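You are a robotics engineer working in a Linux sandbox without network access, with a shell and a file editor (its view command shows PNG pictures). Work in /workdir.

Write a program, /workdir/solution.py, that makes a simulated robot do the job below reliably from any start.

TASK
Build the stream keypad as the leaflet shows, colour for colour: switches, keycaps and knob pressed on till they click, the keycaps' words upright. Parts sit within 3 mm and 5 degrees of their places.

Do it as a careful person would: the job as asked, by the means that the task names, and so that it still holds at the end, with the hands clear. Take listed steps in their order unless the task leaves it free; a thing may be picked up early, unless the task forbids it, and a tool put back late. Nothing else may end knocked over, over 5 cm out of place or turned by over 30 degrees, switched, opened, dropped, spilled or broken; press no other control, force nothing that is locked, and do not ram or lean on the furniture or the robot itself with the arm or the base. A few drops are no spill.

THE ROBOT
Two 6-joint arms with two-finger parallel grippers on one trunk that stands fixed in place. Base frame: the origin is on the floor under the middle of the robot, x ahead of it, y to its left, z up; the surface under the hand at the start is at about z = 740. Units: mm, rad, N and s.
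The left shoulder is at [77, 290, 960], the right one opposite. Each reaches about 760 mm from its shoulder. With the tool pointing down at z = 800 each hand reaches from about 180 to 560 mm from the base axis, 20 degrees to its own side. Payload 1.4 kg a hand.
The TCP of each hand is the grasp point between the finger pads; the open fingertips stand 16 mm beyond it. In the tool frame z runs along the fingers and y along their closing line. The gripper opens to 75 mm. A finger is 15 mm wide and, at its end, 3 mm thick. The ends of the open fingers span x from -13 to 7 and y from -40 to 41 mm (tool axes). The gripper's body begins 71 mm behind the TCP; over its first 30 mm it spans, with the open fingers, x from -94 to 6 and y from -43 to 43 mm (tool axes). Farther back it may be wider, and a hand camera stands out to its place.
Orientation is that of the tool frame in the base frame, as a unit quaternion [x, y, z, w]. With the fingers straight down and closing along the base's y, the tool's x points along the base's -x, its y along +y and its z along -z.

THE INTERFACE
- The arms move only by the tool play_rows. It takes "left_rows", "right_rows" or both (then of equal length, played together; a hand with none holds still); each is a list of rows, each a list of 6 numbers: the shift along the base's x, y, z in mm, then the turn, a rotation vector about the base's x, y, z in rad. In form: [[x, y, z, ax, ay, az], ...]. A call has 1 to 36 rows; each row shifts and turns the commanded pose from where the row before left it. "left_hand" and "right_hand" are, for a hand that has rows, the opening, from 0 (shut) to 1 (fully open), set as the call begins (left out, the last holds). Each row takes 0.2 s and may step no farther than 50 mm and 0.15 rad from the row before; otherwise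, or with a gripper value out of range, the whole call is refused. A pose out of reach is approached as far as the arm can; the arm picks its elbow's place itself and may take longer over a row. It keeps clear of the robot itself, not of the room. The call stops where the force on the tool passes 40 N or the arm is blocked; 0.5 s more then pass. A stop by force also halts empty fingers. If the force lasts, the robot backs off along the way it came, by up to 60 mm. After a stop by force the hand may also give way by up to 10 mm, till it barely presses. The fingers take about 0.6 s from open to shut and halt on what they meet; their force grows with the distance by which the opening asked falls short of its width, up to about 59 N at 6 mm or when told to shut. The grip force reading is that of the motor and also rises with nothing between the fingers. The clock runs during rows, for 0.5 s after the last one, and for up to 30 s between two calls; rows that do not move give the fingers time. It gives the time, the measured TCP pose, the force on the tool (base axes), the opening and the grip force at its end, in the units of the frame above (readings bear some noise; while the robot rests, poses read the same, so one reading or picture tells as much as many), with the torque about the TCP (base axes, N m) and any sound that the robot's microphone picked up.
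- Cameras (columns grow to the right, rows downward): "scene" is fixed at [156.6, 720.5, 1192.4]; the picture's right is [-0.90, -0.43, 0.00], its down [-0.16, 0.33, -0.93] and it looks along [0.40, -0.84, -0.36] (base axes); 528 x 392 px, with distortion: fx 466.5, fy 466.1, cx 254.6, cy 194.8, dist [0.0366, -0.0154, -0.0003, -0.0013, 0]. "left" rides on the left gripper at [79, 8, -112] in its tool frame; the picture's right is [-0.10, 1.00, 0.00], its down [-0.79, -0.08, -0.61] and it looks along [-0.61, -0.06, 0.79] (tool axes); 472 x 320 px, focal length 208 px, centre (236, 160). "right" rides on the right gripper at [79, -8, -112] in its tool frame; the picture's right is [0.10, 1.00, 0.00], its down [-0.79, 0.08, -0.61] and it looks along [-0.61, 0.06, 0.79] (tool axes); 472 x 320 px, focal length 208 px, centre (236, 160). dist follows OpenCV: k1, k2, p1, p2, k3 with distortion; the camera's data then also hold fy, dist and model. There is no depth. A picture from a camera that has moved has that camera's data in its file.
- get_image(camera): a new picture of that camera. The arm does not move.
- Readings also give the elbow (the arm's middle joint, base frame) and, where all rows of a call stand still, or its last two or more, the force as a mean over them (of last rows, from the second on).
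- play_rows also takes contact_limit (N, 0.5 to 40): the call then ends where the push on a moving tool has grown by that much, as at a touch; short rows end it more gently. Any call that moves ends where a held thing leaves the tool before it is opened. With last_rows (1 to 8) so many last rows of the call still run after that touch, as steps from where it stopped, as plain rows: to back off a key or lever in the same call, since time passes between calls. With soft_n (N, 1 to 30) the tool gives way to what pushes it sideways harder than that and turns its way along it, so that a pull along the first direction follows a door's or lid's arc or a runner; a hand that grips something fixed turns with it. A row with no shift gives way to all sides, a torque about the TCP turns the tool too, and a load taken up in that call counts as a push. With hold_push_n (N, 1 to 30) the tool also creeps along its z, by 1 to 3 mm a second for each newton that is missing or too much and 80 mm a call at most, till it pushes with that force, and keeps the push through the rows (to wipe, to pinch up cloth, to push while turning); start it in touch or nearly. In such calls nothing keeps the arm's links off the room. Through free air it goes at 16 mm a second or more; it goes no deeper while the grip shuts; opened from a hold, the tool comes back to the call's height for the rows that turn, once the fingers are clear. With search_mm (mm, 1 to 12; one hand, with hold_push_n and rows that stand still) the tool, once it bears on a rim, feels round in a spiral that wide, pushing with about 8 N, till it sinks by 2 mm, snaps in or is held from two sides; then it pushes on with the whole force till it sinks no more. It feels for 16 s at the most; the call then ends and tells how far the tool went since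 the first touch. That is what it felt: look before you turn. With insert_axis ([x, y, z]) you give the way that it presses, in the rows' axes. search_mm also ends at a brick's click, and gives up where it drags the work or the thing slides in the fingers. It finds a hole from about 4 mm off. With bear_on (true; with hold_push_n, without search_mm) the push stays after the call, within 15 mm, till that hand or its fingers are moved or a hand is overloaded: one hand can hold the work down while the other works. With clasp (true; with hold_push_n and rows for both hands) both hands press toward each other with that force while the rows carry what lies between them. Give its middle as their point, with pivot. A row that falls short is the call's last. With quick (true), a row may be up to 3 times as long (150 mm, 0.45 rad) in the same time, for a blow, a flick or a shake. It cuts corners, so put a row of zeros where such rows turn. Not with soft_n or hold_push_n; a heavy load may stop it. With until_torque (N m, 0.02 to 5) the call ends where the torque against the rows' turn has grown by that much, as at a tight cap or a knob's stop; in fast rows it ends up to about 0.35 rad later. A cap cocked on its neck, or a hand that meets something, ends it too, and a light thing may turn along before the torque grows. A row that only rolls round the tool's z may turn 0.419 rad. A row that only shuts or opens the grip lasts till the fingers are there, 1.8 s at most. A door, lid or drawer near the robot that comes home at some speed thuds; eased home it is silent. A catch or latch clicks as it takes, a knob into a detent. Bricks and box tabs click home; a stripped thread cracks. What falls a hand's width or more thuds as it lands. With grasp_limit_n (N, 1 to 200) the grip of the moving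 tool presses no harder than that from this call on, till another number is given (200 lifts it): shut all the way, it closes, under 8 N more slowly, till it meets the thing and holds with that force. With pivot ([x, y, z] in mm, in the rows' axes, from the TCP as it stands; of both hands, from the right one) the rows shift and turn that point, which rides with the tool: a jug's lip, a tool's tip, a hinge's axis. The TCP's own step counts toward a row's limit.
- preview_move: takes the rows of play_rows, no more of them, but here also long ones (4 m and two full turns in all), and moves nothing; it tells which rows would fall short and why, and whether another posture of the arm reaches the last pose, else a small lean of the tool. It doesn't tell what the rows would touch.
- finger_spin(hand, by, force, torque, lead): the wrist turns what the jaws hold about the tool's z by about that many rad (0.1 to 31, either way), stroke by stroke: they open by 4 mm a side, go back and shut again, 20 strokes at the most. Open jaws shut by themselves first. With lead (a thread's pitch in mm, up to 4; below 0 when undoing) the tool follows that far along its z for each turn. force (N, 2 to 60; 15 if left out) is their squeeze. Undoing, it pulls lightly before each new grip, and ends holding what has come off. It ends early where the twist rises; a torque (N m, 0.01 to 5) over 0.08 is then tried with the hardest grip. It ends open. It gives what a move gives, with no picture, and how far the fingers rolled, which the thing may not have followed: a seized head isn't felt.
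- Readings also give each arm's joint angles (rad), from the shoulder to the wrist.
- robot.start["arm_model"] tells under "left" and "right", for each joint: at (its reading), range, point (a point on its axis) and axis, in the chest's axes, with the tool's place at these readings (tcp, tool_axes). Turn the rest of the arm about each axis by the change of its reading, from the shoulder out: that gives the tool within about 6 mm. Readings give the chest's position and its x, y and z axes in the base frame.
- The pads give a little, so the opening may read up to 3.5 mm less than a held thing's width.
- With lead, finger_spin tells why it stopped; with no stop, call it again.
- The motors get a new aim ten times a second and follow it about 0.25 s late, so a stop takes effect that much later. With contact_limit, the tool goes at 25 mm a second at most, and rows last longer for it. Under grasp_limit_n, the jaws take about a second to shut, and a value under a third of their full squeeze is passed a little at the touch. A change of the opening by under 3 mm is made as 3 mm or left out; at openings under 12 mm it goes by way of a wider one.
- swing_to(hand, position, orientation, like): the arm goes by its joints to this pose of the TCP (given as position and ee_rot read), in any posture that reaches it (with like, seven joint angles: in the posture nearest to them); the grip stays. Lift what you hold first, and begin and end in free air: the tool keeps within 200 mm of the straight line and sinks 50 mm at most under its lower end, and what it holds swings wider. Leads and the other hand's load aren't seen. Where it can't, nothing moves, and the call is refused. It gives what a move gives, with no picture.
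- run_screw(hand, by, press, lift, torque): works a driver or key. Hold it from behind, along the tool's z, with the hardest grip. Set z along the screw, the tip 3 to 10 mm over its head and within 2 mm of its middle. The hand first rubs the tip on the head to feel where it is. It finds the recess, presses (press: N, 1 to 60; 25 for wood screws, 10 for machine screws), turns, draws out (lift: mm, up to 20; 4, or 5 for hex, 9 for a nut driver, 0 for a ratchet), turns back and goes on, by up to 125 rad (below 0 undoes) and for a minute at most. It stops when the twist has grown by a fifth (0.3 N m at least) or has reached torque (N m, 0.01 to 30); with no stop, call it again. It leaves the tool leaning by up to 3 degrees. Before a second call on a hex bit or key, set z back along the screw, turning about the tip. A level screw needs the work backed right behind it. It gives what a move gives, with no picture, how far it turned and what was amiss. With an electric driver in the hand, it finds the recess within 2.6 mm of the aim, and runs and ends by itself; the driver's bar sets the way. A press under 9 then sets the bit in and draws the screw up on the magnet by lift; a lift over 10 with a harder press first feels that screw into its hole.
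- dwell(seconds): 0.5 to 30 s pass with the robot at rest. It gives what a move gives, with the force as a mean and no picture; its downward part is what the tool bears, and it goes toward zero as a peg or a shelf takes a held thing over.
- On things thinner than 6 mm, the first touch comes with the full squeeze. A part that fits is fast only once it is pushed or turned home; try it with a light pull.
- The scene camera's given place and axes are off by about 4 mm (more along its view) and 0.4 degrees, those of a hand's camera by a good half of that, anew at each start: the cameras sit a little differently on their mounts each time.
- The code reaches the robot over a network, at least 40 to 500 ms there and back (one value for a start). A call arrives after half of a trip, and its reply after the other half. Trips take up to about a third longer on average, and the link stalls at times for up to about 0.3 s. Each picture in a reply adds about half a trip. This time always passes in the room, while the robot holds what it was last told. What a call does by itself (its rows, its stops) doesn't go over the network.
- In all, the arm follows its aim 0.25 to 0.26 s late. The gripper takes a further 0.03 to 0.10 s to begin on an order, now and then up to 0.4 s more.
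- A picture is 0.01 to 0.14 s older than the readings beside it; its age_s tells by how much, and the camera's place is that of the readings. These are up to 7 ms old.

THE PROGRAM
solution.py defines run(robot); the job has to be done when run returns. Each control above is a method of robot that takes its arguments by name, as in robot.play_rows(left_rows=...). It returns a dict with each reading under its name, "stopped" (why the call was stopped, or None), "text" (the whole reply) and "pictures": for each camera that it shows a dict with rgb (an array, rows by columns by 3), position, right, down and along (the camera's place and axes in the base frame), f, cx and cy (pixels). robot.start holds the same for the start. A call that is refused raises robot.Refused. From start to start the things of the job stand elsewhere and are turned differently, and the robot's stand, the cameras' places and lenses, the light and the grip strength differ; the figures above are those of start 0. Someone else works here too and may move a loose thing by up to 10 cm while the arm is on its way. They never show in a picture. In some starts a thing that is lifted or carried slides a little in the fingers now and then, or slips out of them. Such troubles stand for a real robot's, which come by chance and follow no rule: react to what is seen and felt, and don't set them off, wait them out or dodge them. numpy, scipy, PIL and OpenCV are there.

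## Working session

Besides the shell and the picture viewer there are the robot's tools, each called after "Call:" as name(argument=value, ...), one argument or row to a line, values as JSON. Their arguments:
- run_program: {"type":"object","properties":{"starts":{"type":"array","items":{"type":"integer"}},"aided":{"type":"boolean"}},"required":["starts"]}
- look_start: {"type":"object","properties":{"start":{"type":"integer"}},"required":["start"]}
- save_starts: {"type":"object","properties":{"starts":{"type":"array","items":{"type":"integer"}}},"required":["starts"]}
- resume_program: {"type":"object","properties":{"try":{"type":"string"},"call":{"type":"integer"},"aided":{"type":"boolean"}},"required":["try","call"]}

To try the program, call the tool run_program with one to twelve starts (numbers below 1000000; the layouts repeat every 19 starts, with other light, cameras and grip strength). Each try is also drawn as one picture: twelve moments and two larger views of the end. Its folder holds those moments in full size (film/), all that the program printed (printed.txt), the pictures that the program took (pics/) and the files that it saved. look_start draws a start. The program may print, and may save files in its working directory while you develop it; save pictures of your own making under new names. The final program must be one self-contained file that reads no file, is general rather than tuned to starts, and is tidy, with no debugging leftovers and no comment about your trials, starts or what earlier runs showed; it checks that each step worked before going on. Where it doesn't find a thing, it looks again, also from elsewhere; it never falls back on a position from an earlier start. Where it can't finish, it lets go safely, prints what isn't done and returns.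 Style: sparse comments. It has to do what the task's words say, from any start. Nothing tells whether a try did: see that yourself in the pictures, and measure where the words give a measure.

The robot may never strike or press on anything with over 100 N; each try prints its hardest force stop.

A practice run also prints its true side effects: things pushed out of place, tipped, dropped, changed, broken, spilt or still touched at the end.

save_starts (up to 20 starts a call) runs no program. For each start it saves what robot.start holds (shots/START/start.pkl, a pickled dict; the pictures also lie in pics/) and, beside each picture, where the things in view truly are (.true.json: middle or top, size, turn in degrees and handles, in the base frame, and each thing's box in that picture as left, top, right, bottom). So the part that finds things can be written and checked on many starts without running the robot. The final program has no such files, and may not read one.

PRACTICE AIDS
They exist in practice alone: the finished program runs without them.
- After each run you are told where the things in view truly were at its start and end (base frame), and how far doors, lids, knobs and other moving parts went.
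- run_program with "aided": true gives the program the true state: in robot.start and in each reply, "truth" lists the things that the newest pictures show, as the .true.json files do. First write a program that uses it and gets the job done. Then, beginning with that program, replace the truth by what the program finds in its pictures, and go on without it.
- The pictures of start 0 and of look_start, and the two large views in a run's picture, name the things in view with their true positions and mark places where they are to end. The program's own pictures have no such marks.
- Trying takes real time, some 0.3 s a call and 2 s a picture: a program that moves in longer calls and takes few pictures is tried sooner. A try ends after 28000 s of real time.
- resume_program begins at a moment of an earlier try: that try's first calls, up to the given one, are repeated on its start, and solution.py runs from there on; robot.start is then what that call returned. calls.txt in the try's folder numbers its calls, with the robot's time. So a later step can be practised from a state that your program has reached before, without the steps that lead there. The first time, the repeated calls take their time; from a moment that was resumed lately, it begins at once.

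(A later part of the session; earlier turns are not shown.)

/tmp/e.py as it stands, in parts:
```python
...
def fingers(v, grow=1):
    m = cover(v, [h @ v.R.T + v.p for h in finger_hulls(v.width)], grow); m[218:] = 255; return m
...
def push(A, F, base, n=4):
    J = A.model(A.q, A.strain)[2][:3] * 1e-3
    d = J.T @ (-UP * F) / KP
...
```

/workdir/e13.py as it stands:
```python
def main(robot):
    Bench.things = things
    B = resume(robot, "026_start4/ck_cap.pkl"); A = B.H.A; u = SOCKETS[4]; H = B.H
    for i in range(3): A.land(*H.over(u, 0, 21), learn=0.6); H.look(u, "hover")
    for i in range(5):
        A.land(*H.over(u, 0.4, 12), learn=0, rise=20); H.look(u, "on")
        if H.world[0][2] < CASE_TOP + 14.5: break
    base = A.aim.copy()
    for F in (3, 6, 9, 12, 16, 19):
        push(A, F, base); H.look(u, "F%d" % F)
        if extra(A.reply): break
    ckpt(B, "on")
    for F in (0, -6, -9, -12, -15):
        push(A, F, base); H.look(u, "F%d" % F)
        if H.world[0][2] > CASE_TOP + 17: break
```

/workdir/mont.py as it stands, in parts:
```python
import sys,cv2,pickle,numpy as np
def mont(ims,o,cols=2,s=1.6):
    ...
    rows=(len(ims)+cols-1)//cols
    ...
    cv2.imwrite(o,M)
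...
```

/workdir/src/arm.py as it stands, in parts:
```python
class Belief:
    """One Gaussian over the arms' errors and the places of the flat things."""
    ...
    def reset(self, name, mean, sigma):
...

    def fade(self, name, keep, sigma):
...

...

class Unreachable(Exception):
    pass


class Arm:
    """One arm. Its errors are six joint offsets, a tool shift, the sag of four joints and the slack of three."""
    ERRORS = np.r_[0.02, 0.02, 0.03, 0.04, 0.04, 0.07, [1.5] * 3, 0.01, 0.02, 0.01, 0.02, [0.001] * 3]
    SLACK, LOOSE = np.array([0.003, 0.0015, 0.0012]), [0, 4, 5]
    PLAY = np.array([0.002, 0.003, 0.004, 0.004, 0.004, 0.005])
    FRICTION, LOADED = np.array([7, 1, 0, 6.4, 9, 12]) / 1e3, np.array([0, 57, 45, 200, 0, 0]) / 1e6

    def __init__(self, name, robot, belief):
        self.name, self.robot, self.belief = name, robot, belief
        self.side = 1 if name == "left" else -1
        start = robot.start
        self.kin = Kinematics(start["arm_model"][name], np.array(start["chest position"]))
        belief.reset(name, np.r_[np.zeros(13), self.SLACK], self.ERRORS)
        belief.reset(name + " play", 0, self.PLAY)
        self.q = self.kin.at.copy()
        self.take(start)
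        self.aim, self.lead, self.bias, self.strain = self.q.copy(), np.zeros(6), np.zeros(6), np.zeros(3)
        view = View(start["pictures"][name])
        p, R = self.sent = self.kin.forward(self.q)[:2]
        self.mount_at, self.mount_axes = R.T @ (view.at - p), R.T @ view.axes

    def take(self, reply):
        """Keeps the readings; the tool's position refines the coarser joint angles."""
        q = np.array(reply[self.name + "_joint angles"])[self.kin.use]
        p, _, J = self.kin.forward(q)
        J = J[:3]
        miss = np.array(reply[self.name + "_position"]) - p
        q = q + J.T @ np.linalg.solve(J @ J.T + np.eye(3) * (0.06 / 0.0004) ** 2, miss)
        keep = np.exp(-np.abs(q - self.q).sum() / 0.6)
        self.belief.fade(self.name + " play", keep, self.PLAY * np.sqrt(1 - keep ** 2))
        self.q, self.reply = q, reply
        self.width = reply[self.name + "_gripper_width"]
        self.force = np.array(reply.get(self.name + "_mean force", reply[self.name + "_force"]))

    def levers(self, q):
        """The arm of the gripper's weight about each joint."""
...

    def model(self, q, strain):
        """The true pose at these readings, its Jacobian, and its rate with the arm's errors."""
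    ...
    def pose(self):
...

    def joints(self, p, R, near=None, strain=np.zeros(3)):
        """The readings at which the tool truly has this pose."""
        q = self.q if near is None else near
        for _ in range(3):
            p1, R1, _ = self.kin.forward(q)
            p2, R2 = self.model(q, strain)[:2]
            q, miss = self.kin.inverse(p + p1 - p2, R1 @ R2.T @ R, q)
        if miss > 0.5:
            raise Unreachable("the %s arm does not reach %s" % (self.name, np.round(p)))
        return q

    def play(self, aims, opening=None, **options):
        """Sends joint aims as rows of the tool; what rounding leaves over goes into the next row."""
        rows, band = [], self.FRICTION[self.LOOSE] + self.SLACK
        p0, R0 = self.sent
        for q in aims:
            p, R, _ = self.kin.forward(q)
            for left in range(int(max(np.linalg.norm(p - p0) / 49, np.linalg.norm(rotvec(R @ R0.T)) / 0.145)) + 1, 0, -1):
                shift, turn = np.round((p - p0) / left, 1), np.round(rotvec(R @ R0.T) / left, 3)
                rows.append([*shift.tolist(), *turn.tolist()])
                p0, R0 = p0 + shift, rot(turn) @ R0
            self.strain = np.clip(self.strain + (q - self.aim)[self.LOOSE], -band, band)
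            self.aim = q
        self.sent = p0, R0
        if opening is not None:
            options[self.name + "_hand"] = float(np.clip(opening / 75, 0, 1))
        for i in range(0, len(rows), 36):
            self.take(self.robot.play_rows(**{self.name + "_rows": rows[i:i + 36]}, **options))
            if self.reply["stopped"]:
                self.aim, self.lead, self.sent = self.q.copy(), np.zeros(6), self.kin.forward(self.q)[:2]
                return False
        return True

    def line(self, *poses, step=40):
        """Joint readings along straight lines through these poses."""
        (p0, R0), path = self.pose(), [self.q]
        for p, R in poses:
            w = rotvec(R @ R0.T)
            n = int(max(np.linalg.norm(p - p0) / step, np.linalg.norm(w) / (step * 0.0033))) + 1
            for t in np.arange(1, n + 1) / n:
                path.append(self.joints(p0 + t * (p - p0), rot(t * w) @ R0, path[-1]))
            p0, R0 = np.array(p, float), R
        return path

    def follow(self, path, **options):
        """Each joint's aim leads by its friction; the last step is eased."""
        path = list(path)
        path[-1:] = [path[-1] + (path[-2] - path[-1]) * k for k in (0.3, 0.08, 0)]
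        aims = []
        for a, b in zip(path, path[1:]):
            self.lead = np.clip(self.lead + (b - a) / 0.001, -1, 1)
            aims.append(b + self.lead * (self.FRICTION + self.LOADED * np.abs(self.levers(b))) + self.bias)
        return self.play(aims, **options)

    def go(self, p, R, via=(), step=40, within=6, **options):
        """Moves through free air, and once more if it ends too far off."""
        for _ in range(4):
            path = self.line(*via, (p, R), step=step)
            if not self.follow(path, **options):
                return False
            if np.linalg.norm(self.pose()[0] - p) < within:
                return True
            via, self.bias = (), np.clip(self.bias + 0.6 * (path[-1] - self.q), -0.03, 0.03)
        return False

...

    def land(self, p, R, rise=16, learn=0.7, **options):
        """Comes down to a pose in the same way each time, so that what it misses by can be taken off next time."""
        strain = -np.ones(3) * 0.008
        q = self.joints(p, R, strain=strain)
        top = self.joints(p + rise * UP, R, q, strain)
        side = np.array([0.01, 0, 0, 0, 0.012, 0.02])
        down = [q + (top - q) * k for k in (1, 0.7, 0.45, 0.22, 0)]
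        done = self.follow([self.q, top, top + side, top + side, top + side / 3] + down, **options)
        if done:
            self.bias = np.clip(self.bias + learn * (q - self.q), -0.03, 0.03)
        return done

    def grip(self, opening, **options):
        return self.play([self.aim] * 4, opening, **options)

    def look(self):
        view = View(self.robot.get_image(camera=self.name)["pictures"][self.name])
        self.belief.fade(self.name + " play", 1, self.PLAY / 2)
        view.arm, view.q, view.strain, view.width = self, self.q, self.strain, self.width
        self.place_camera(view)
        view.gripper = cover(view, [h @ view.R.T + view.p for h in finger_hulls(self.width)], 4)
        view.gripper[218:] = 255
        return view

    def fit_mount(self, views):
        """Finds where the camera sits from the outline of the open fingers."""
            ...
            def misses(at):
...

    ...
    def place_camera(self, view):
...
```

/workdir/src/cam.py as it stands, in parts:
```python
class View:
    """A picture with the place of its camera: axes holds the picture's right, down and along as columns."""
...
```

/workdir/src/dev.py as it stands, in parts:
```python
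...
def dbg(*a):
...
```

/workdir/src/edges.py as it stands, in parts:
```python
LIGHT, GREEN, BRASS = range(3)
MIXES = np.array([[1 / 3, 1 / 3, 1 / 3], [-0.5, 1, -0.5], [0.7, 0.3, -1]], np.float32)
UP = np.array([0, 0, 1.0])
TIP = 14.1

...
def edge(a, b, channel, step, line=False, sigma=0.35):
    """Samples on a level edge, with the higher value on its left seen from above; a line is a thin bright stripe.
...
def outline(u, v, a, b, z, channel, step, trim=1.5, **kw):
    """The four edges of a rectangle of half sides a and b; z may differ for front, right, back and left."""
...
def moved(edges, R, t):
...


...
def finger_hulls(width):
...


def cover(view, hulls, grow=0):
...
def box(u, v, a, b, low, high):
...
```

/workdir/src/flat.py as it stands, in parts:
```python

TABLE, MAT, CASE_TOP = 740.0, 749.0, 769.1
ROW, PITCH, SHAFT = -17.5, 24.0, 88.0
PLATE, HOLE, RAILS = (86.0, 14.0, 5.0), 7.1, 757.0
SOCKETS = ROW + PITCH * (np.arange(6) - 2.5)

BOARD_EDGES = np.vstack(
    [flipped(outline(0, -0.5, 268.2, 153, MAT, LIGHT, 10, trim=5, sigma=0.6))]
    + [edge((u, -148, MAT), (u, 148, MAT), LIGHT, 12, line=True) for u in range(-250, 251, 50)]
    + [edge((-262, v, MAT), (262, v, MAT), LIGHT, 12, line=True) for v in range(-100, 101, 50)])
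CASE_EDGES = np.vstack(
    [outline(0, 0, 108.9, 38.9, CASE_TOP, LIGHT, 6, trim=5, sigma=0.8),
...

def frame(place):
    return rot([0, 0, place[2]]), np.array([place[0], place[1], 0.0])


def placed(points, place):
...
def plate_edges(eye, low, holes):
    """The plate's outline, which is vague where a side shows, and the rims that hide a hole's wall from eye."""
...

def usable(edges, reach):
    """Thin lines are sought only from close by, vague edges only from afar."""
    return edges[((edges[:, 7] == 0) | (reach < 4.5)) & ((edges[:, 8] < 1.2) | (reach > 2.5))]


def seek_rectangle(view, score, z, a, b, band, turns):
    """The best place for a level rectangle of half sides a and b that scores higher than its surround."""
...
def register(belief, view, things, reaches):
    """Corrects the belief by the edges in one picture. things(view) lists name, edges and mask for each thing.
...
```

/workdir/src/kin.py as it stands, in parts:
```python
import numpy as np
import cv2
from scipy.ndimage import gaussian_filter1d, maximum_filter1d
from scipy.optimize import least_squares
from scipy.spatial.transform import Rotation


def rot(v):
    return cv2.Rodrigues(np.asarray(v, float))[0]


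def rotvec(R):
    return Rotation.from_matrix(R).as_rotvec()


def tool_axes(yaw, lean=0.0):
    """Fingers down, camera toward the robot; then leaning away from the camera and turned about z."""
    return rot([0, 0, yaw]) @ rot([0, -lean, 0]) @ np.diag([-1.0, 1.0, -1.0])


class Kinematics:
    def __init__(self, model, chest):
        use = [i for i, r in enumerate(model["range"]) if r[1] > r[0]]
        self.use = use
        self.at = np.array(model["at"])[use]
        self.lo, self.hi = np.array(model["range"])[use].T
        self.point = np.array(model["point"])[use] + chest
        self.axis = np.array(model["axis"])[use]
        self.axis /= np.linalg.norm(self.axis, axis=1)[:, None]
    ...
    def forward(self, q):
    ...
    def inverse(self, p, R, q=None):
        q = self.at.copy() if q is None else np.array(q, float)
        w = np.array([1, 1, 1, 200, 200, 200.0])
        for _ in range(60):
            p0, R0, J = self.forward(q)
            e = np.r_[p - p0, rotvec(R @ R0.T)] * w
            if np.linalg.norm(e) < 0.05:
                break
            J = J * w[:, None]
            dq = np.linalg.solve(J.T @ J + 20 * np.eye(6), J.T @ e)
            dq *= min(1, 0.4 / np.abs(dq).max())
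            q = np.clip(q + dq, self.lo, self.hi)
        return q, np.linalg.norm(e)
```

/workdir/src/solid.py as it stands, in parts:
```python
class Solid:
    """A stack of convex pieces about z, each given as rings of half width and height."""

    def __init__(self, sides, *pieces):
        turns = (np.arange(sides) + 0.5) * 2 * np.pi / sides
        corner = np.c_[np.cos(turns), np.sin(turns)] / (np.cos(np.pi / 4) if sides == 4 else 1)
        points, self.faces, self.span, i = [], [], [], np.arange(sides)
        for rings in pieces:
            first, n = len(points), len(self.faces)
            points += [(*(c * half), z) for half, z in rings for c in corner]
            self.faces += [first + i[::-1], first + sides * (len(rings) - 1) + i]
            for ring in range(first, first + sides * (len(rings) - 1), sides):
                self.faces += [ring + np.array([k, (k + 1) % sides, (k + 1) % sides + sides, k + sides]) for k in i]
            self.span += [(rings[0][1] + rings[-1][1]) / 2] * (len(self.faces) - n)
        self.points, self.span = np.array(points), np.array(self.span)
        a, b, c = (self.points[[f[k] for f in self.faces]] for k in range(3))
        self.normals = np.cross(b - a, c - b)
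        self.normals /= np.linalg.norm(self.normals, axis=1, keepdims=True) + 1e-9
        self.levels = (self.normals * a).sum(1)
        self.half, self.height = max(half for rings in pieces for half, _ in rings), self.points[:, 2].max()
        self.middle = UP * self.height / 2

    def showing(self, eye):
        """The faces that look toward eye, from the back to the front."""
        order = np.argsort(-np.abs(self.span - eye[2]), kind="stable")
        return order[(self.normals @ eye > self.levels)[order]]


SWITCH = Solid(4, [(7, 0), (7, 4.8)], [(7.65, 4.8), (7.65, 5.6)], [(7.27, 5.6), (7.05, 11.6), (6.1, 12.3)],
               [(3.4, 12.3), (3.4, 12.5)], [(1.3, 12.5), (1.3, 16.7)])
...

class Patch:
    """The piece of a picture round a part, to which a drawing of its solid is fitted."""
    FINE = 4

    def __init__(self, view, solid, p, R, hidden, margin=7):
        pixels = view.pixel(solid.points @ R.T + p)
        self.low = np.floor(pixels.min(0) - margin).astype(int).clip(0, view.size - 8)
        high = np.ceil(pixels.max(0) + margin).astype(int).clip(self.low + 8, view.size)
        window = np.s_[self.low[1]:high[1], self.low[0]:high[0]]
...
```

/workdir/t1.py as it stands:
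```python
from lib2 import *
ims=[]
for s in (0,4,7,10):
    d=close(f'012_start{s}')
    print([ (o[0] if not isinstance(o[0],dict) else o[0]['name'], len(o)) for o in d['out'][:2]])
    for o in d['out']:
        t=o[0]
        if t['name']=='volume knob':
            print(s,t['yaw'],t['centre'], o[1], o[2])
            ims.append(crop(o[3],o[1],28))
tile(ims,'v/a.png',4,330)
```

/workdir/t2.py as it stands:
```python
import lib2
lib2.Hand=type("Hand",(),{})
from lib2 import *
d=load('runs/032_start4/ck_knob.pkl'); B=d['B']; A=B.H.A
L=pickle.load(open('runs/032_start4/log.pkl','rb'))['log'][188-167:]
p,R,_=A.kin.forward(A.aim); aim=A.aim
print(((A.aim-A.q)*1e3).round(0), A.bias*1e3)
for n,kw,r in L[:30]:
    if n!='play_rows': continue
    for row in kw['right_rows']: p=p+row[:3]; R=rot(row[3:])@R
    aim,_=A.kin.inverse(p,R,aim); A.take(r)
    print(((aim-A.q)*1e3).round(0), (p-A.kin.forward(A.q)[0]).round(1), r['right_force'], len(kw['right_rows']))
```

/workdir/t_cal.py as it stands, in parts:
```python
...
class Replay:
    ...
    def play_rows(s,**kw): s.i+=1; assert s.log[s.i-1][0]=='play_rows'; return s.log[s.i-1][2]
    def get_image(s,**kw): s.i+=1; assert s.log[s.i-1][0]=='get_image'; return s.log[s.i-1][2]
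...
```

Call:
run_program(
  starts=[4],
  aided=true,
)

```text
start 4: the program ran to its end; ended at 14 s after 181 calls; force stops 0; side effects: none; picture: runs/038_start4/film.png
truly, at the start (base frame, mm): keypad case middle [527.0, 30.0, 766.0], turned -90.0 degrees; switch plate middle [617.0, 30.0, 759.0], turned -90.0 degrees; keypad switch middle [439.0, -204.0, 757.0], turned -138.0 degrees; stream keycap middle [267.0, 13.0, 745.0], turned -77.0 degrees; keypad switch middle [349.0, 193.0, 748.0], turned 176.0 degrees; stream keycap middle [367.0, -178.0, 754.0], turned -142.0 degrees; keypad switch middle [292.0, 58.0, 748.0], turned 21.0 degrees; stream keycap middle [383.0, 257.0, 754.0], turned 34.0 degrees; keypad switch middle [271.0, -122.0, 748.0], turned -12.0 degrees; stream keycap middle [377.0, -222.0, 754.0], turned -45.0 degrees; keypad switch middle [484.0, 234.0, 757.0], turned -130.0 degrees; stream keycap middle [306.0, 131.0, 745.0], turned 69.0 degrees; keypad switch middle [309.0, -56.0, 748.0], turned -164.0 degrees; stream keycap middle [262.0, 151.0, 745.0], turned 0.0 degrees; volume knob middle [482.0, -189.0, 757.0], turned -52.0 degrees; keypad work board middle [522.0, 30.0, 748.0], turned -90.0 degrees
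truly, at the end (base frame, mm): keypad case middle [527.0, 30.0, 766.0], turned -90.0 degrees; switch plate middle [617.0, 30.0, 759.0], turned -90.0 degrees; keypad switch middle [439.0, -204.0, 757.0], turned -138.0 degrees; stream keycap middle [267.0, 13.0, 745.0], turned -77.0 degrees; keypad switch middle [349.0, 193.0, 748.0], turned 176.0 degrees; stream keycap middle [367.0, -178.0, 754.0], turned -142.0 degrees; keypad switch middle [292.0, 58.0, 748.0], turned 21.0 degrees; stream keycap middle [383.0, 257.0, 754.0], turned 34.0 degrees; keypad switch middle [271.0, -122.0, 748.0], turned -12.0 degrees; stream keycap middle [377.0, -222.0, 754.0], turned -45.0 degrees; keypad switch middle [484.0, 234.0, 757.0], turned -130.0 degrees; stream keycap middle [306.0, 131.0, 745.0], turned 69.0 degrees; keypad switch middle [309.0, -56.0, 748.0], turned -164.0 degrees; stream keycap middle [262.0, 151.0, 745.0], turned 0.0 degrees; volume knob middle [482.0, -189.0, 757.0], turned -52.0 degrees; keypad work board middle [522.0, 30.0, 748.0], turned -90.0 degrees
```

```bash
cd /workdir && cat $(ls -d runs/* | tail -1)/out.txt
```

```text
220    0        2B4       2B22       2B41       2B64       2B98       2B70       2B72       2B67         ok
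260    0         ok       2B22       2B41       2B64       2B98         ok         ok       2B37       1r16
300    0         ok         ok       2B31       2B61       2B98         ok         ok         ok       1r33
340    0         ok         ok         ok         ok         ok         ok         ok         ok       1r52
380    0         ok         ok         ok         ok         ok         ok         ok         ok       1r78
220  160        2B4       2B22       2B42       2B64       2B98       2B70       2B74       2B67         ok
260  160         ok       2B22       2B42       2B64       2B98         ok         ok       2B37         ok
300  160         ok         ok       2B31       2B61       2B98         ok         ok         ok        1r7
340  160         ok         ok         ok         ok         ok         ok         ok         ok       1r31
380  160         ok         ok         ok         ok         ok         ok         ok         ok       1r59
220  300      2B138      2B178       1B21       1B45       1B64       2B70       2B74       2B68         ok
260  300         ok       2B22      2B153        1B6       1B50         ok         ok       2B37         ok
300  300         ok         ok       2B30       2B59       2B98         ok         ok         ok         ok
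340  300         ok         ok         ok         ok         ok         ok         ok         ok       1r41
380  300         ok         ok         ok         ok         ok         ok         ok         ok       1r76
220  450         ok         ok         ok         ok      1B164       1r11       1r40       2B41         ok
260  450         ok         ok         ok         ok         ok         ok       1r29       2B38         ok
300  450         ok         ok         ok         ok         ok         ok       1r19         ok       1r18
340  450         ok         ok         ok         ok         ok         ok       1r11         ok       1r70
380  450         ok         ok         ok         ok         ok         ok         ok         ok      1r112
```

```bash
cd /workdir && ls runs/015_start4/pics | tr '\n' ' '; ls runs/015_start4/film; python3 - <<'E'
import cv2,glob
from mont import mont
fs=sorted(glob.glob('runs/015_start4/pics/*left.png'))
ims=[cv2.imread(f)[:230] for f in (fs[5],fs[7],fs[12],fs[-1])]
f=sorted(glob.glob('runs/015_start4/film/*'))
mont(ims,'v/a.png',2,1.7)
mont([cv2.imread(f[-3]),cv2.imread(f[-1]),cv2.imread(f[-2]),cv2.imread(f[8])],'v/b.png',2,1.2)
E
```

```text
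000_left.json 000_left.png 000_right.json 000_right.png 000_scene.json 000_scene.png 005_left.json 005_left.png 007_left.json 007_left.png 010_left.json 010_left.png 012_left.json 012_left.png 016_right.json 016_right.png 018_right.json 018_right.png 020_right.json 020_right.png 023_right.json 023_right.png 028_left.json 028_left.png 030_left.json 030_left.png 033_left.json 033_left.png 035_left.json 035_left.png 038_left.json 038_left.png 040_left.json 040_left.png 043_left.json 043_left.png 046_left.json 046_left.png 048_left.json 048_left.png 051_left.json 051_left.png 053_left.json 053_left.png 056_left.json 056_left.png 058_left.json 058_left.png 060_left.json 060_left.png 064_left.json 064_left.png 00_0s.png
01_5s.png
02_11s.png
03_18s.png
04_24s.png
05_32s.png
06_47s.png
07_53s.png
08_59s.png
09_65s.png
10_70s.png
11_71s.png
```

View /workdir/v/a.png

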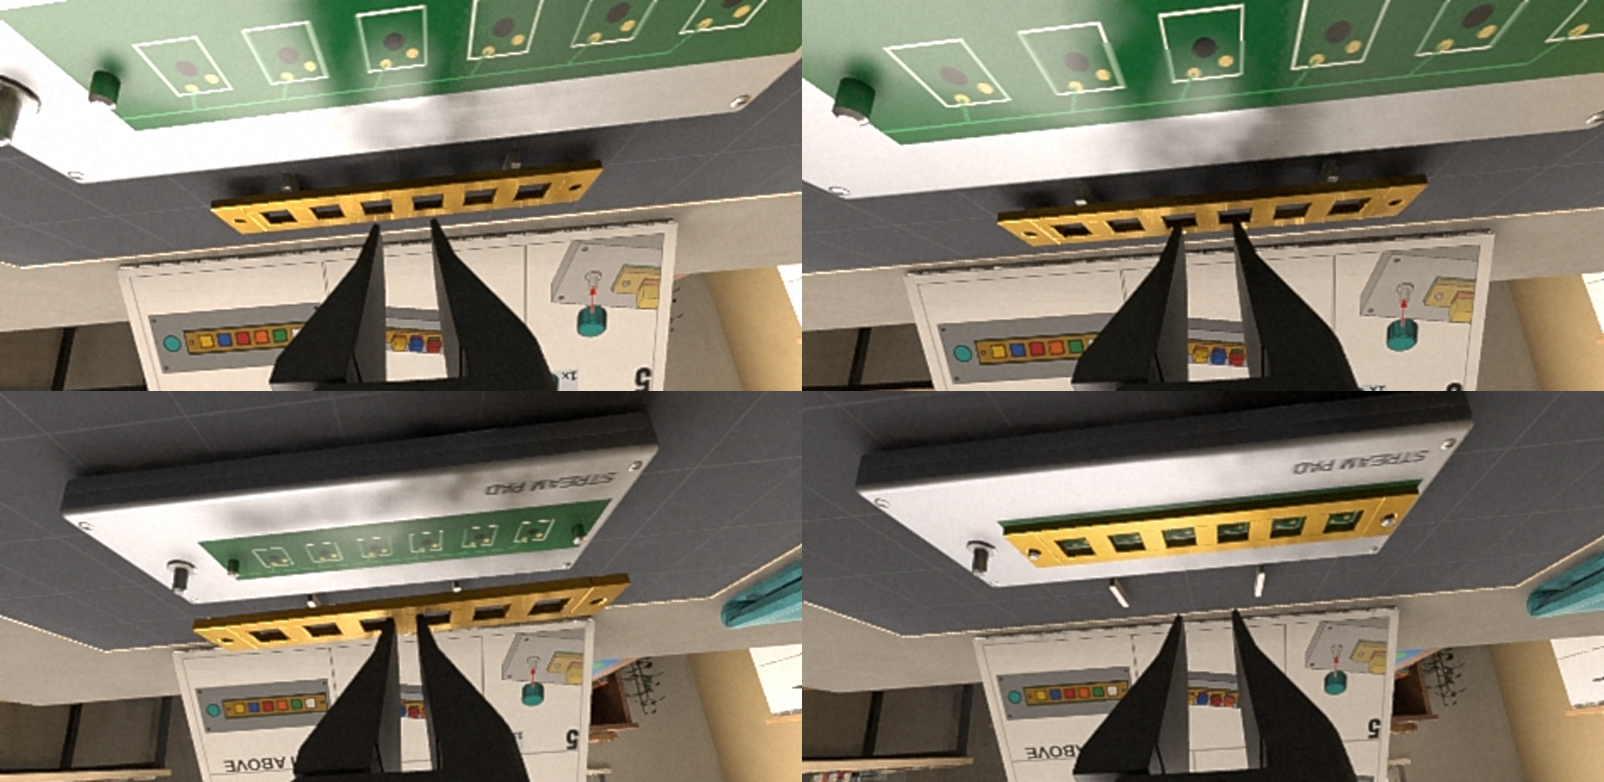

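View /workdir/v/b.png

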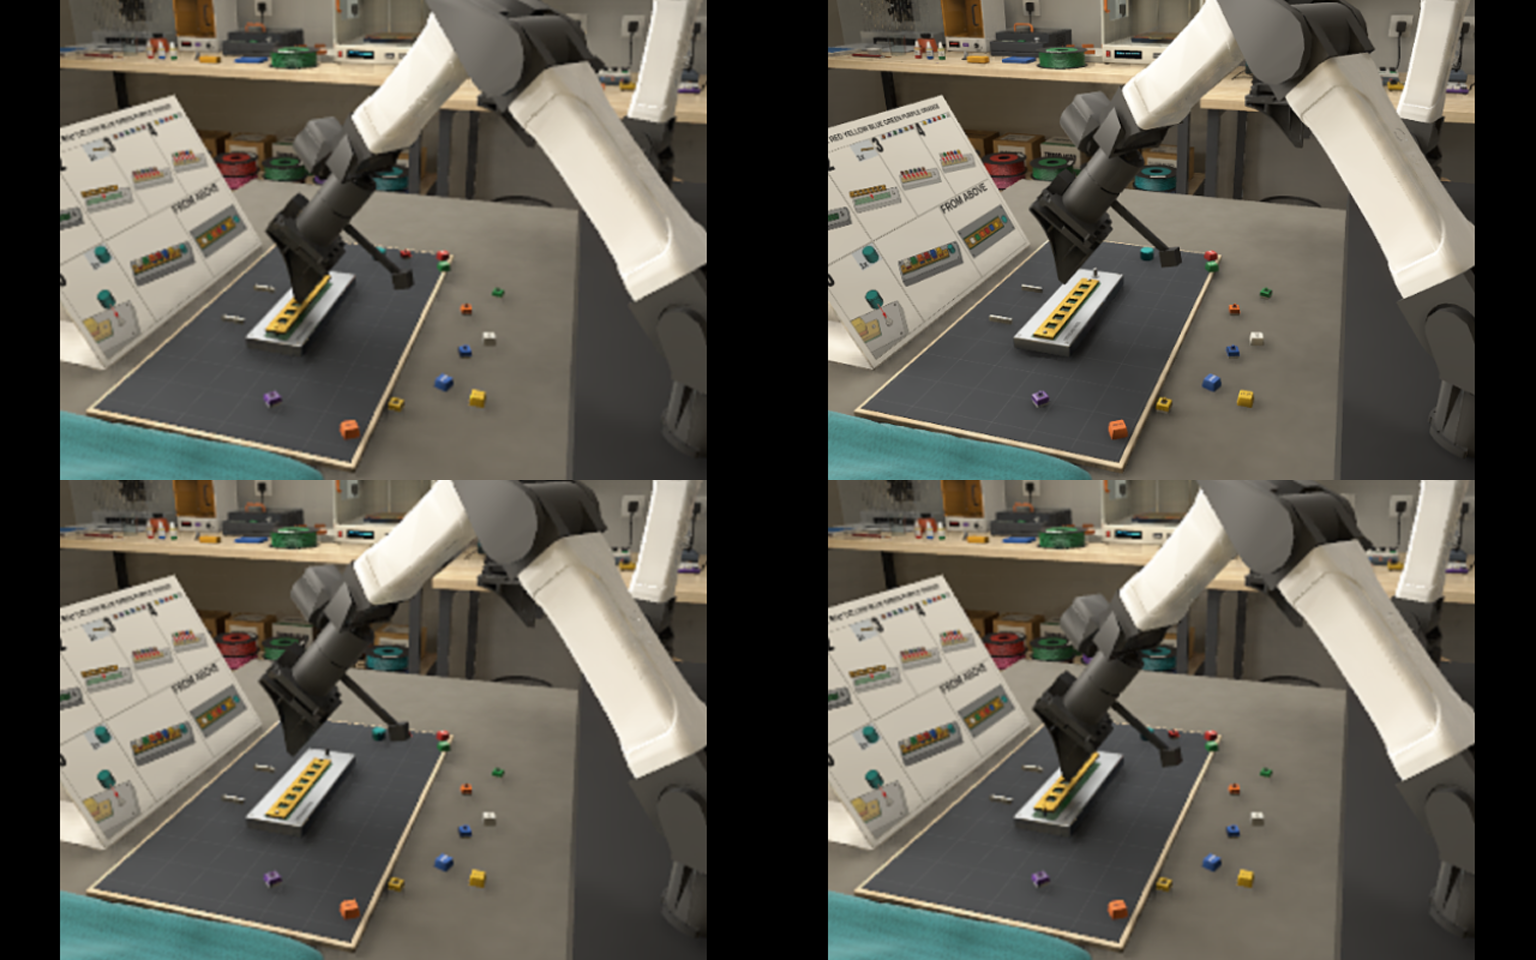

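```bash
cd /workdir && mkdir -p old && cp -r src old/src1 && mv e*.py t_*.py t1.py t2.py ba.py fing*.py fit*.py fr.py hy*.py kin1.py stiff.py tri.py up.py F?.pkl old/ && python3 - <<'E'
import re
s=open('src/kin.py').read()
s=s.replace('''        for _ in range(60):
            p0, R0, J = self.forward(q)
            e = np.r_[p - p0, rotvec(R @ R0.T)] * w
            if np.linalg.norm(e) < 0.05:
                break
''','''        misses = [np.inf] * 4
        for _ in range(60):
            p0, R0, J = self.forward(q)
            e = np.r_[p - p0, rotvec(R @ R0.T)] * w
            misses.append(np.linalg.norm(e))
            if misses[-1] < 0.05 or misses[-1] > 0.97 * misses[-5]:
                break
''').replace("return q, np.linalg.norm(e)","return q, misses[-1]")
s=s.replace('''def rotvec(R):
    return Rotation.from_matrix(R).as_rotvec()
''','''def rotvec(R):
    axis = np.array([R[2, 1] - R[1, 2], R[0, 2] - R[2, 0], R[1, 0] - R[0, 1]]) / 2
    sine, cosine = np.linalg.norm(axis), (np.trace(R) - 1) / 2
    return axis * np.arctan2(sine, cosine) / (sine + 1e-12) if cosine > -0.9 else Rotation.from_matrix(R).as_rotvec()


def wrap(angle):
    return (angle + np.pi) % (2 * np.pi) - np.pi


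def heading(v):
    return np.arctan2(v[1], v[0])


def unit(v):
    return v / (np.linalg.norm(v) + 1e-12)
''')
s=s.replace("import numpy as np\n","from functools import lru_cache\nfrom itertools import product\n\nimport numpy as np\n")
s=s.replace("from scipy.spatial.transform import Rotation\n","from scipy.spatial.transform import Rotation\n\nUP = np.array([0, 0, 1.0])\nDEG = np.pi / 180\n")
open('src/kin.py','w').write(s)
s=open('src/edges.py').read().replace("UP = np.array([0, 0, 1.0])\n","")
open('src/edges.py','w').write(s)

s=open('src/arm.py').read()
s=s.replace('''class Unreachable(Exception):
    pass
''','''class Trouble(Exception):
    """A step did not work."""


class Hold:
    """How a thing with these points sits in a hand, in the tool's axes."""

    def __init__(self, tool, p, R, points):
        self.p, self.R = (p - tool[0]) @ tool[1], tool[1].T @ R
        self.points = points @ self.R.T + self.p

    def thing(self, p, R):
        return p + R @ self.p, R @ self.R

    def tool(self, p, R):
        return p - R @ self.R.T @ self.p, R @ self.R.T
''')
s=s.replace('raise Unreachable(','raise Trouble(')
s=s.replace('''np.array([0, 57, 45, 200, 0, 0]) / 1e6
''','''np.array([0, 57, 45, 200, 0, 0]) / 1e6
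    STIFFNESS = np.array([80, 80, 80, 10, 10, 10]) * 1e3
''')
s=s.replace('''        self.q = self.kin.at.copy()
''','''        self.q, self.hold, self.heard, self.parked = self.kin.at.copy(), None, "", False
''')
s=s.replace('''        self.q, self.reply = q, reply
''','''        self.q, self.reply = q, reply
        self.heard += reply.get("heard") or ""
''')
a=s.index("    def play(self"); b=s.index("    def line(self")
s=s[:a]+'''    def bearing(self, p):
        return heading(p - self.kin.point[0])

    def radius(self, p):
        return np.linalg.norm((p - self.kin.point[0])[:2])

    def seed(self, p):
        return np.r_[-self.bearing(p), 1.2, 1.5, 0.8, np.pi / 2, 0]

    def effort(self, p, R):
        """How awkward this pose is: it grows near the joints' ends and with a straight elbow."""
        try:
            q = self.joints(p, R, self.seed(p))
        except Trouble:
            return np.inf
        spare = np.minimum(q - self.kin.lo, self.kin.hi - q)
        if spare.min() < 0.04 or stand_gap(p, R) < 8:
            return np.inf
        return 4 * np.maximum(0.25 - spare, 0).sum() + 3 * max(0.75 - spare[2], 0) ** 2 + 0.15 * abs(q[4] - np.pi / 2)

    def rows(self, aims):
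        """Turns joint aims into rows of the tool; what rounding leaves over goes into the next row."""
        rows, band = [], self.FRICTION[self.LOOSE] + self.SLACK
        p0, R0 = self.sent
        for q in aims:
            p, R, _ = self.kin.forward(q)
            for left in range(int(max(np.linalg.norm(p - p0) / 49, np.linalg.norm(rotvec(R @ R0.T)) / 0.145)) + 1, 0, -1):
                shift, turn = np.round((p - p0) / left, 1), np.round(rotvec(R @ R0.T) / left, 3)
                rows.append([*shift.tolist(), *turn.tolist()])
                p0, R0 = p0 + shift, rot(turn) @ R0
            self.strain = np.clip(self.strain + (q - self.aim)[self.LOOSE], -band, band)
            self.aim = q
        self.sent = p0, R0
        return rows

    def answer(self, reply):
        """Takes the reply to a move, and tells whether the move ran through."""
        self.take(reply)
        self.parked = False
        if reply["stopped"]:
            dbg("STOP", self.name, reply["stopped"], self.force)
            self.aim, self.lead, self.sent = self.q.copy(), np.zeros(6), self.kin.forward(self.q)[:2]
        if self.hold and (self.width < self.hold.width - 4 or "left the tool" in (reply["stopped"] or "")):
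            self.hold = None
            raise Trouble("something slipped out of the %s hand" % self.name)
        return not reply["stopped"]

    def play(self, aims, opening=None, **options):
        rows = self.rows(aims)
        if opening is not None:
            options[self.name + "_hand"] = float(np.clip(opening / 75, 0, 1))
        return all(self.answer(self.robot.play_rows(**{self.name + "_rows": rows[i:i + 36]}, **options))
                   for i in range(0, len(rows), 36))

'''+s[b:]
a=s.index("    def follow(self"); b=s.index("    def go(self")
s=s[:a]+'''    def aims(self, path):
        """Each joint's aim leads by its friction; the last step is eased."""
        path, aims = list(path), []
        path[-1:] = [path[-1] + (path[-2] - path[-1]) * k for k in (0.3, 0.08, 0)]
        for a, b in zip(path, path[1:]):
            self.lead = np.clip(self.lead + (b - a) / 0.001, -1, 1)
            aims.append(b + self.lead * (self.FRICTION + self.LOADED * np.abs(self.levers(b))) + self.bias)
        return aims

    def follow(self, path, **options):
        return self.play(self.aims(path), **options)

'''+s[b:]
a=s.index("    def go(self"); b=s.index("    def land(self")
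s=s[:a]+'''    def go(self, p, R, path=None, within=6, **options):
        """Moves through free air, and once more if it ends too far off."""
        for _ in range(4):
            path = path or self.line((p, R))
            if not self.follow(path, **options):
                raise Trouble("the %s arm was stopped on its way" % self.name)
            if np.linalg.norm(self.pose()[0] - p) < within:
                return
            path, self.bias = None, np.clip(self.bias + 0.6 * (path[-1] - self.q), -0.03, 0.03)
        raise Trouble("the %s arm does not get to %s" % (self.name, np.round(p)))

    def lift(self, rise, step=5):
        p, R = self.pose()
        return self.follow(self.line((p + rise * UP, R), step=step))

'''+s[b:]
s=s.replace('''    def grip(self, opening''','''    def push(self, force, rest, rows=4, stay=2):
        """Bears down with about this force by aiming the soft joints beyond the aim at which they rest."""
        aim = rest - force * self.model(self.q, self.strain)[2][2] / self.STIFFNESS
        return self.play([self.aim + (aim - self.aim) * k / rows for k in range(1, rows + 1)] + [aim] * stay)

    def grip(self, opening''')
s=s.replace('''        view = View(self.robot.get_image(camera=self.name)["pictures"][self.name])
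''','''        reply = self.robot.get_image(camera=self.name)
        view = View(reply["pictures"][self.name])
        self.heard += reply.get("heard") or ""
''')
s=s.replace('''        view.gripper = cover(view, [h @ view.R.T + view.p for h in finger_hulls(self.width)], 4)
        view.gripper[218:] = 255
''','''        view.fingers = cover(view, [h @ view.R.T + view.p for h in finger_hulls(self.width)], 1)
        view.fingers[218:] = 255
        load = [self.hold.points @ view.R.T + view.p] if self.hold else []
        view.gripper = cv2.dilate(view.fingers | cover(view, load), np.ones((7, 7), np.uint8))
''')
s=s.replace("learn=0.7","learn=0.6")
open('src/arm.py','w').write(s)

s=open('src/solid.py').read()
s=s.replace('''    """A stack of convex pieces about z, each given as rings of half width and height."""

    def __init__(self, sides, *pieces):
''','''    """A stack of convex pieces about z, each given as rings of half width and height. The fingers take it down to
    low above its bottom; over the case its bottom meets its seat's rim at entry and clicks home at seat."""

    def __init__(self, name, sides, pieces, width, low, entry, seat):
        self.name, self.sides, self.width, self.low, self.entry, self.seat = name, sides, width, low, entry, seat
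''')
a=s.index("SWITCH = Solid"); b=s.index("class Patch")
s=s[:a]+'''SWITCH = Solid("switch", 4, [[(7, 0), (7, 4.8)], [(7.65, 4.8), (7.65, 5.6)], [(7.27, 5.6), (7.05, 11.6), (6.1, 12.3)],
                             [(3.4, 12.3), (3.4, 12.5)], [(1.3, 12.5), (1.3, 16.7)]], 14.2, 7.3, 5.0, 0.0)
KEYCAP = Solid("keycap", 4, [[(8.75, 0), (7.45, 11)]], 16.8, 3.2, 16.5, 12.0)
KNOB = Solid("knob", 16, [[(11.3, 0), (11.3, 15.6), (10.4, 16.7)]], 21.2, 6.0, 14.0, 2.0)
LEAFLET = ([(c, SWITCH, u) for c, u in zip(("red", "yellow", "blue", "green", "purple", "orange"), SOCKETS)]
           + [(c, KEYCAP, u) for c, u in zip(("white", "green", "orange", "red", "blue", "yellow"), SOCKETS)]
           + [("teal", KNOB, SHAFT)])
SEATS = {(colour, solid): u for colour, solid, u in LEAFLET}


class Part:
    """A small part: p is the middle of its bottom, and a keycap's word stands upright along its y."""

    def __init__(self, colour, p):
        self.colour, self.p, self.R, self.solid, self.known = colour, np.array(p, float), np.eye(3), KNOB, False

    def middle(self):
        return self.p + self.R @ self.solid.middle

    def points(self):
        return self.solid.points @ self.R.T + self.p


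'''+s[b:]
open('src/solid.py','w').write(s)

s=open('src/flat.py').read()
s=s.replace("TABLE, MAT, CASE_TOP = 740.0, 749.0, 769.1","TABLE, MAT, RIM, CASE_TOP = 740.0, 749.0, 757.0, 769.1")
s=s.replace("SOCKETS = ROW + PITCH * (np.arange(6) - 2.5)\n","SOCKETS, PINS = ROW + PITCH * (np.arange(6) - 2.5), (ROW - 78, ROW + 78)\n")
a=s.index("CASE_EDGES"); b=s.index("def frame")
s=s[:a]+'''CASE_OUTLINE = outline(0, 0, 108.9, 38.9, CASE_TOP, LIGHT, 6, trim=5, sigma=0.8)
CASE_EDGES = np.vstack([CASE_OUTLINE, outline(ROW, 0, 86.55, 16.4, CASE_TOP, GREEN, 4)]
                       + [outline(u, 0, 6.75, 6.75, CASE_TOP, LIGHT, 4, line=True) for u in SOCKETS])


'''+s[b:]
s=s.replace('''def usable(''','''def seated_edges(eye):
    """The case with the plate on it, which hides the far edge of the circuit board."""
    side = np.sign(eye[1])
    near = edge((ROW + 84 * side, 16.4 * side, CASE_TOP), (ROW - 84 * side, 16.4 * side, CASE_TOP), GREEN, 4)
    plate = plate_edges(eye - [ROW, 0, 0], CASE_TOP, np.arange(6))
    return np.vstack([CASE_OUTLINE, near, moved(plate, np.eye(3), [ROW, 0, 0])])


def usable(''')
open('src/flat.py','w').write(s)

s=open('src/edges.py').read()
s+='''

@lru_cache(None)
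def gripper_points(opening):
    """Points over the fingers, the body and the camera, in the tool's axes."""
    points = list(box(79, 0, 16, 24, -130, -98)) + list(box(-44, 0, 50, 45, -100, -71))
    for z in (TIP + 1, 12, 9, 6, 2, -3, -9, -15, -27, -40, -55):
        back, front, thick = (np.interp(z, (-66, -15, TIP), v) for v in ((-90, -31, -6.1), (9, 6.5, 5.9), (27, 7.5, 2.7)))
        points += product(np.linspace(back, front, 5 if z > 0 else 8), np.outer((-1, 1), (opening / 2, opening / 2 + thick)).flat, [z])
    return np.array(points)


def stand_gap(p, R):
    """How far the camera and the gripper's body are from the robot's stand."""
    centres = np.array([(79, 0, -112), (-44, 0, -85)]) @ R.T + p
    return (np.linalg.norm(np.maximum(centres[:, ::2] - (161, 835), 0), axis=1) - (36, 92)).min()
'''
open('src/edges.py','w').write(s)
E
cat > src/bench.py <<'E'


class Bench:
    """The arms, and what is known of the board, the case, the plate and the parts."""
    SAFE = CASE_TOP + 45
    LOOKOUTS = ((440, 130, 940, -10, 22), (330, 230, 900, 0, -5), (400, 60, 880, -25, 5), (470, 230, 870, -40, 15),
                (240, 130, 880, -10, -5))

    def __init__(self, robot):
        self.robot, self.belief = robot, Belief()
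        self.arms = [Arm(name, robot, self.belief) for name in ("left", "right")]
        self.plate, self.plate_low = "unseen", RAILS
        self.loose, self.mounted = [], []

    def on_case(self, u, v=0.0, height=0.0):
        return placed([u, v, CASE_TOP + height], self.belief["case"]), frame(self.belief["case"])[0]

    def hulls(self, skip=None):
        """The corners of the parts that are loose or mounted."""
        out = [part.points() for part in self.loose if part is not skip]
        for colour, solid in self.mounted:
            p, R = self.on_case(SEATS[colour, solid], 0, solid.seat)
            out.append(solid.points @ R.T + p)
        return out

    def things(self, view):
        b, hulls = self.belief, {}
        hidden = view.gripper | cover(view, self.hulls(), 2)
        if "case" in b.slot:
            hulls["case"] = placed(box(0, 0, 110, 40, MAT, CASE_TOP), b["case"])
        if self.plate == "loose":
            hulls["plate"] = placed(box(0, 0, *PLATE[:2], self.plate_low, self.plate_low + PLATE[2]), b["plate"])
        over = cover(view, [hulls["plate"]], 2) if self.plate == "loose" and self.plate_low > RAILS else 0
        out = [("board", BOARD_EDGES, hidden | cover(view, hulls.values(), 2))]
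        if "case" in hulls:
            R, t = frame(b["case"])
            out.append(("case", seated_edges((view.at - t) @ R) if self.plate == "seated" else CASE_EDGES, hidden | over))
        if "plate" in hulls:
            R, t = frame(b["plate"])
            under = cover(view, [hulls["case"]]) if self.plate_low <= RAILS else 0
            out.append(("plate", plate_edges((view.at - t) @ R, self.plate_low, np.arange(6)), hidden | under))
        return out

    def fit(self, view, reaches=(5, 3, 2)):
        view.tally, self.belief.cov = register(self.belief, view, self.things, reaches)
        return view

    def best_fit(self, view, name, guesses, reaches=(6, 4, 3, 2)):
        """Fits from each guess for one slot and keeps the one that explains most."""
        b, tried = self.belief, []
        start = b.mean.copy()
        for guess in guesses:
            b.mean = start.copy()
            b.mean[b.slot[name]] = guess
            tally, cov = register(b, view, self.things, reaches)
            tried.append((sum(2 * good - seen for seen, good in tally.values()), b.mean, cov, tally))
        _, b.mean, b.cov, view.tally = max(tried, key=lambda t: t[0])
        view.arm.place_camera(view)

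    def look(self, arm, reaches=(5, 3, 2)):
        view = self.fit(arm.look(), reaches)
        note(self, view)
        return view

    def nudged(self, size=1.0):
        """The case and the board may have slid a little."""
        for name in ("case", "board"):
            self.belief.fade(name, 1, size * np.array([0.5, 0.5, 0.003]))

    def ground(self, points):
        R, t = frame(self.belief["board"])
        return np.where((np.abs(((points - t) @ R)[..., :2]) < (275, 160)).all(-1), MAT, TABLE)

    def blocks(self, skip=None):
        """All that stands above the table and the mat, as boxes: centres, axes and half sizes."""
        b, level = self.belief, []
        for s, pin in zip((-1, 1), PINS):
            level += [("board", s * 271.5, 0, 3.5, 160, TABLE, RIM), ("board", 0, s * 156.5, 275, 3.5, TABLE, RIM),
                      ("board", s * 48, 95, 2.5, 20, MAT, RAILS), ("case", pin, 0, 2.5, 2.5, MAT, CASE_TOP + 7)]
        level += [("case", 0, 0, 110, 40, MAT, CASE_TOP), ("case", SHAFT, 0, 3, 3, MAT, CASE_TOP + 14)]
        if self.plate == "loose":
            level.append(("plate", 0, 0, *PLATE[:2], self.plate_low, self.plate_low + PLATE[2]))
        if self.plate == "seated":
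            level.append(("case", ROW, 0, *PLATE[:2], MAT, CASE_TOP + PLATE[2]))
        for colour, solid in self.mounted:
            top = CASE_TOP + solid.seat + min(solid.height, 12.3 if solid is SWITCH else 20)
            level.append(("case", SEATS[colour, solid], 0, solid.half - 0.5, solid.half - 0.5, MAT, top))
        out = [(placed([u, v, (low + high) / 2], b[name]), frame(b[name])[0], (du, dv, (high - low) / 2))
               for name, u, v, du, dv, low, high in level if name != skip]
        out += [(part.middle(), part.R, (part.solid.half, part.solid.half, part.solid.height / 2))
                for part in self.loose if part is not skip]
        return [np.array(column) for column in zip(*out)]

    def raised(self, arm, q, points):
        """The joints with the tool lifted from q as far as travel needs."""
        p, R = arm.model(q, np.zeros(3))[:2]
        rise = max(0, self.SAFE - p[2] - (points @ R[2]).min())
        while stand_gap(p + rise * UP, R) < 20:
            rise += 10
        p, R, _ = arm.kin.forward(q)
        return arm.kin.inverse(p + rise * UP, R, q)[0]

    def travel(self, arm, p, R, opening=None, alone=True):
        """Goes up, across by the joints and down to a pose; slowly with a load."""
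        other = self.arms[arm is self.arms[0]]
        if alone and not other.parked:
            self.park(other)
        points = np.vstack([gripper_points(75), arm.hold.points if arm.hold else np.zeros((0, 3))])
        pace, start, end = 18 if arm.hold else 45, arm.q, arm.joints(p, R, arm.seed(p))
        steps = int(np.abs(end - start).max() / 0.12) + 1
        path = [start]
        for q in [self.raised(arm, start + (end - start) * k / steps, points) for k in range(steps + 1)] + [end]:
            far = np.linalg.norm(arm.kin.forward(q)[0] - arm.kin.forward(path[-1])[0])
            n = int(np.ceil(max(far, np.abs(q - path[-1]).max() * 250) / pace - 0.02))
            path += list(np.linspace(path[-1], q, n + 1)[1:])
        arm.go(p, R, path + [end], opening=opening)

    def park(self, arm):
        self.travel(arm, np.array([260, arm.side * 380, 940.0]), tool_axes(0), alone=False)
        arm.parked = True

    def lookout(self, arm, x, y, z, yaw, lean):
        self.travel(arm, np.array([x, arm.side * y, z], float), tool_axes(arm.side * yaw * DEG, lean * DEG), 75)
        return arm.look()

    def calibrate(self):
        """Looks over the bench with each hand, and finds the cameras' places, the arms' errors and the flat things."""
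        b, views = self.belief, []
        for arm in self.arms:
            own = [self.lookout(arm, *pose) for pose in self.LOOKOUTS]
            arm.fit_mount(own)
            views += own
        for i, view in enumerate(views):
            arm = view.arm
            arm.place_camera(view)
            b.reset(arm.name + " play", 0, arm.PLAY)
            if i == 0:
                self.find_board(view)
            if i % len(self.LOOKOUTS) == 0:
                rolls = [b[arm.name] + np.eye(16)[5] * r for r in (0, -0.04, 0.04, -0.08, 0.08, -0.12, 0.12)]
                self.best_fit(view, arm.name, rolls, (14, 10, 7, 5, 3, 2))
            else:
                self.fit(view, (12, 8, 5, 3, 2))
        nearer = views[0 if b["board"][1] > 0 else len(self.LOOKOUTS)]
        self.fit(nearer)
        self.find_case(nearer)
        self.find_plate(nearer)
        for view in views:
            b.reset(view.arm.name + " play", 0, view.arm.PLAY)
            note(self, self.fit(view, (6, 4, 3, 2)))
        for arm in self.arms:
            b.reset(arm.name + " play", 0, arm.PLAY)
        return views

    def find_board(self, view):
        light = view.image.mean(2)
        table = np.percentile(light[:130], 80)
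        dark = np.clip((0.75 * table - light) / (0.15 * table), -1, 1)
        _, place = seek_rectangle(view, dark, MAT, 268, 153, 30, np.arange(-110, -69, 2) * DEG)
        self.belief.reset("board", place, [30, 30, 0.1])

    def on_board(self, view):
        return cover(view, [placed(box(0, 0, 262, 150, MAT, CASE_TOP), self.belief["board"])]) > 0

    def find_case(self, view):
        inside, light = self.on_board(view), view.image.mean(2)
        mat = np.median(light[inside & (view.gripper == 0)])
        pale = np.clip((view.image[..., 1] - 1.3 * mat) / (0.2 * mat), -1, 1) * inside
        _, (x, y, turn) = seek_rectangle(view, pale, CASE_TOP, 109, 39, 10, np.arange(0, 180, 2) * DEG)
        guesses = [(x + u * np.cos(t), y + u * np.sin(t), t) for t in (turn, turn - np.pi) for u in (-7, 0, 7)]
        self.belief.reset("case", guesses[0], [8, 8, 0.06])
        self.best_fit(view, "case", guesses)

    def find_plate(self, view):
        brass = np.clip((view.image @ MIXES[BRASS] - 45) / 15, -1, 1) * self.on_board(view)
        brass = cv2.morphologyEx(brass.astype(np.float32), cv2.MORPH_CLOSE, np.ones((9, 9)))
        _, (x, y, turn) = seek_rectangle(view, brass, self.plate_low + 4, *PLATE[:2], 12, np.arange(-180, 0, 3) * DEG)
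        guesses = [(x + u * np.cos(turn), y + u * np.sin(turn), turn) for u in range(-32, 33, 8)]
        self.belief.reset("plate", guesses[0], [8, 8, 0.06])
        self.plate = "loose"
        self.best_fit(view, "plate", guesses)


def gap(points, blocks):
    """The least distance from the points to the boxes; below 0 inside."""
    centres, axes, halves = blocks
    out = np.abs((points - centres[:, None]) @ axes) - halves[:, None]
    return (np.linalg.norm(np.maximum(out, 0), axis=2) + np.minimum(out.max(2), 0)).min()
E
```

```text
(no output)
```

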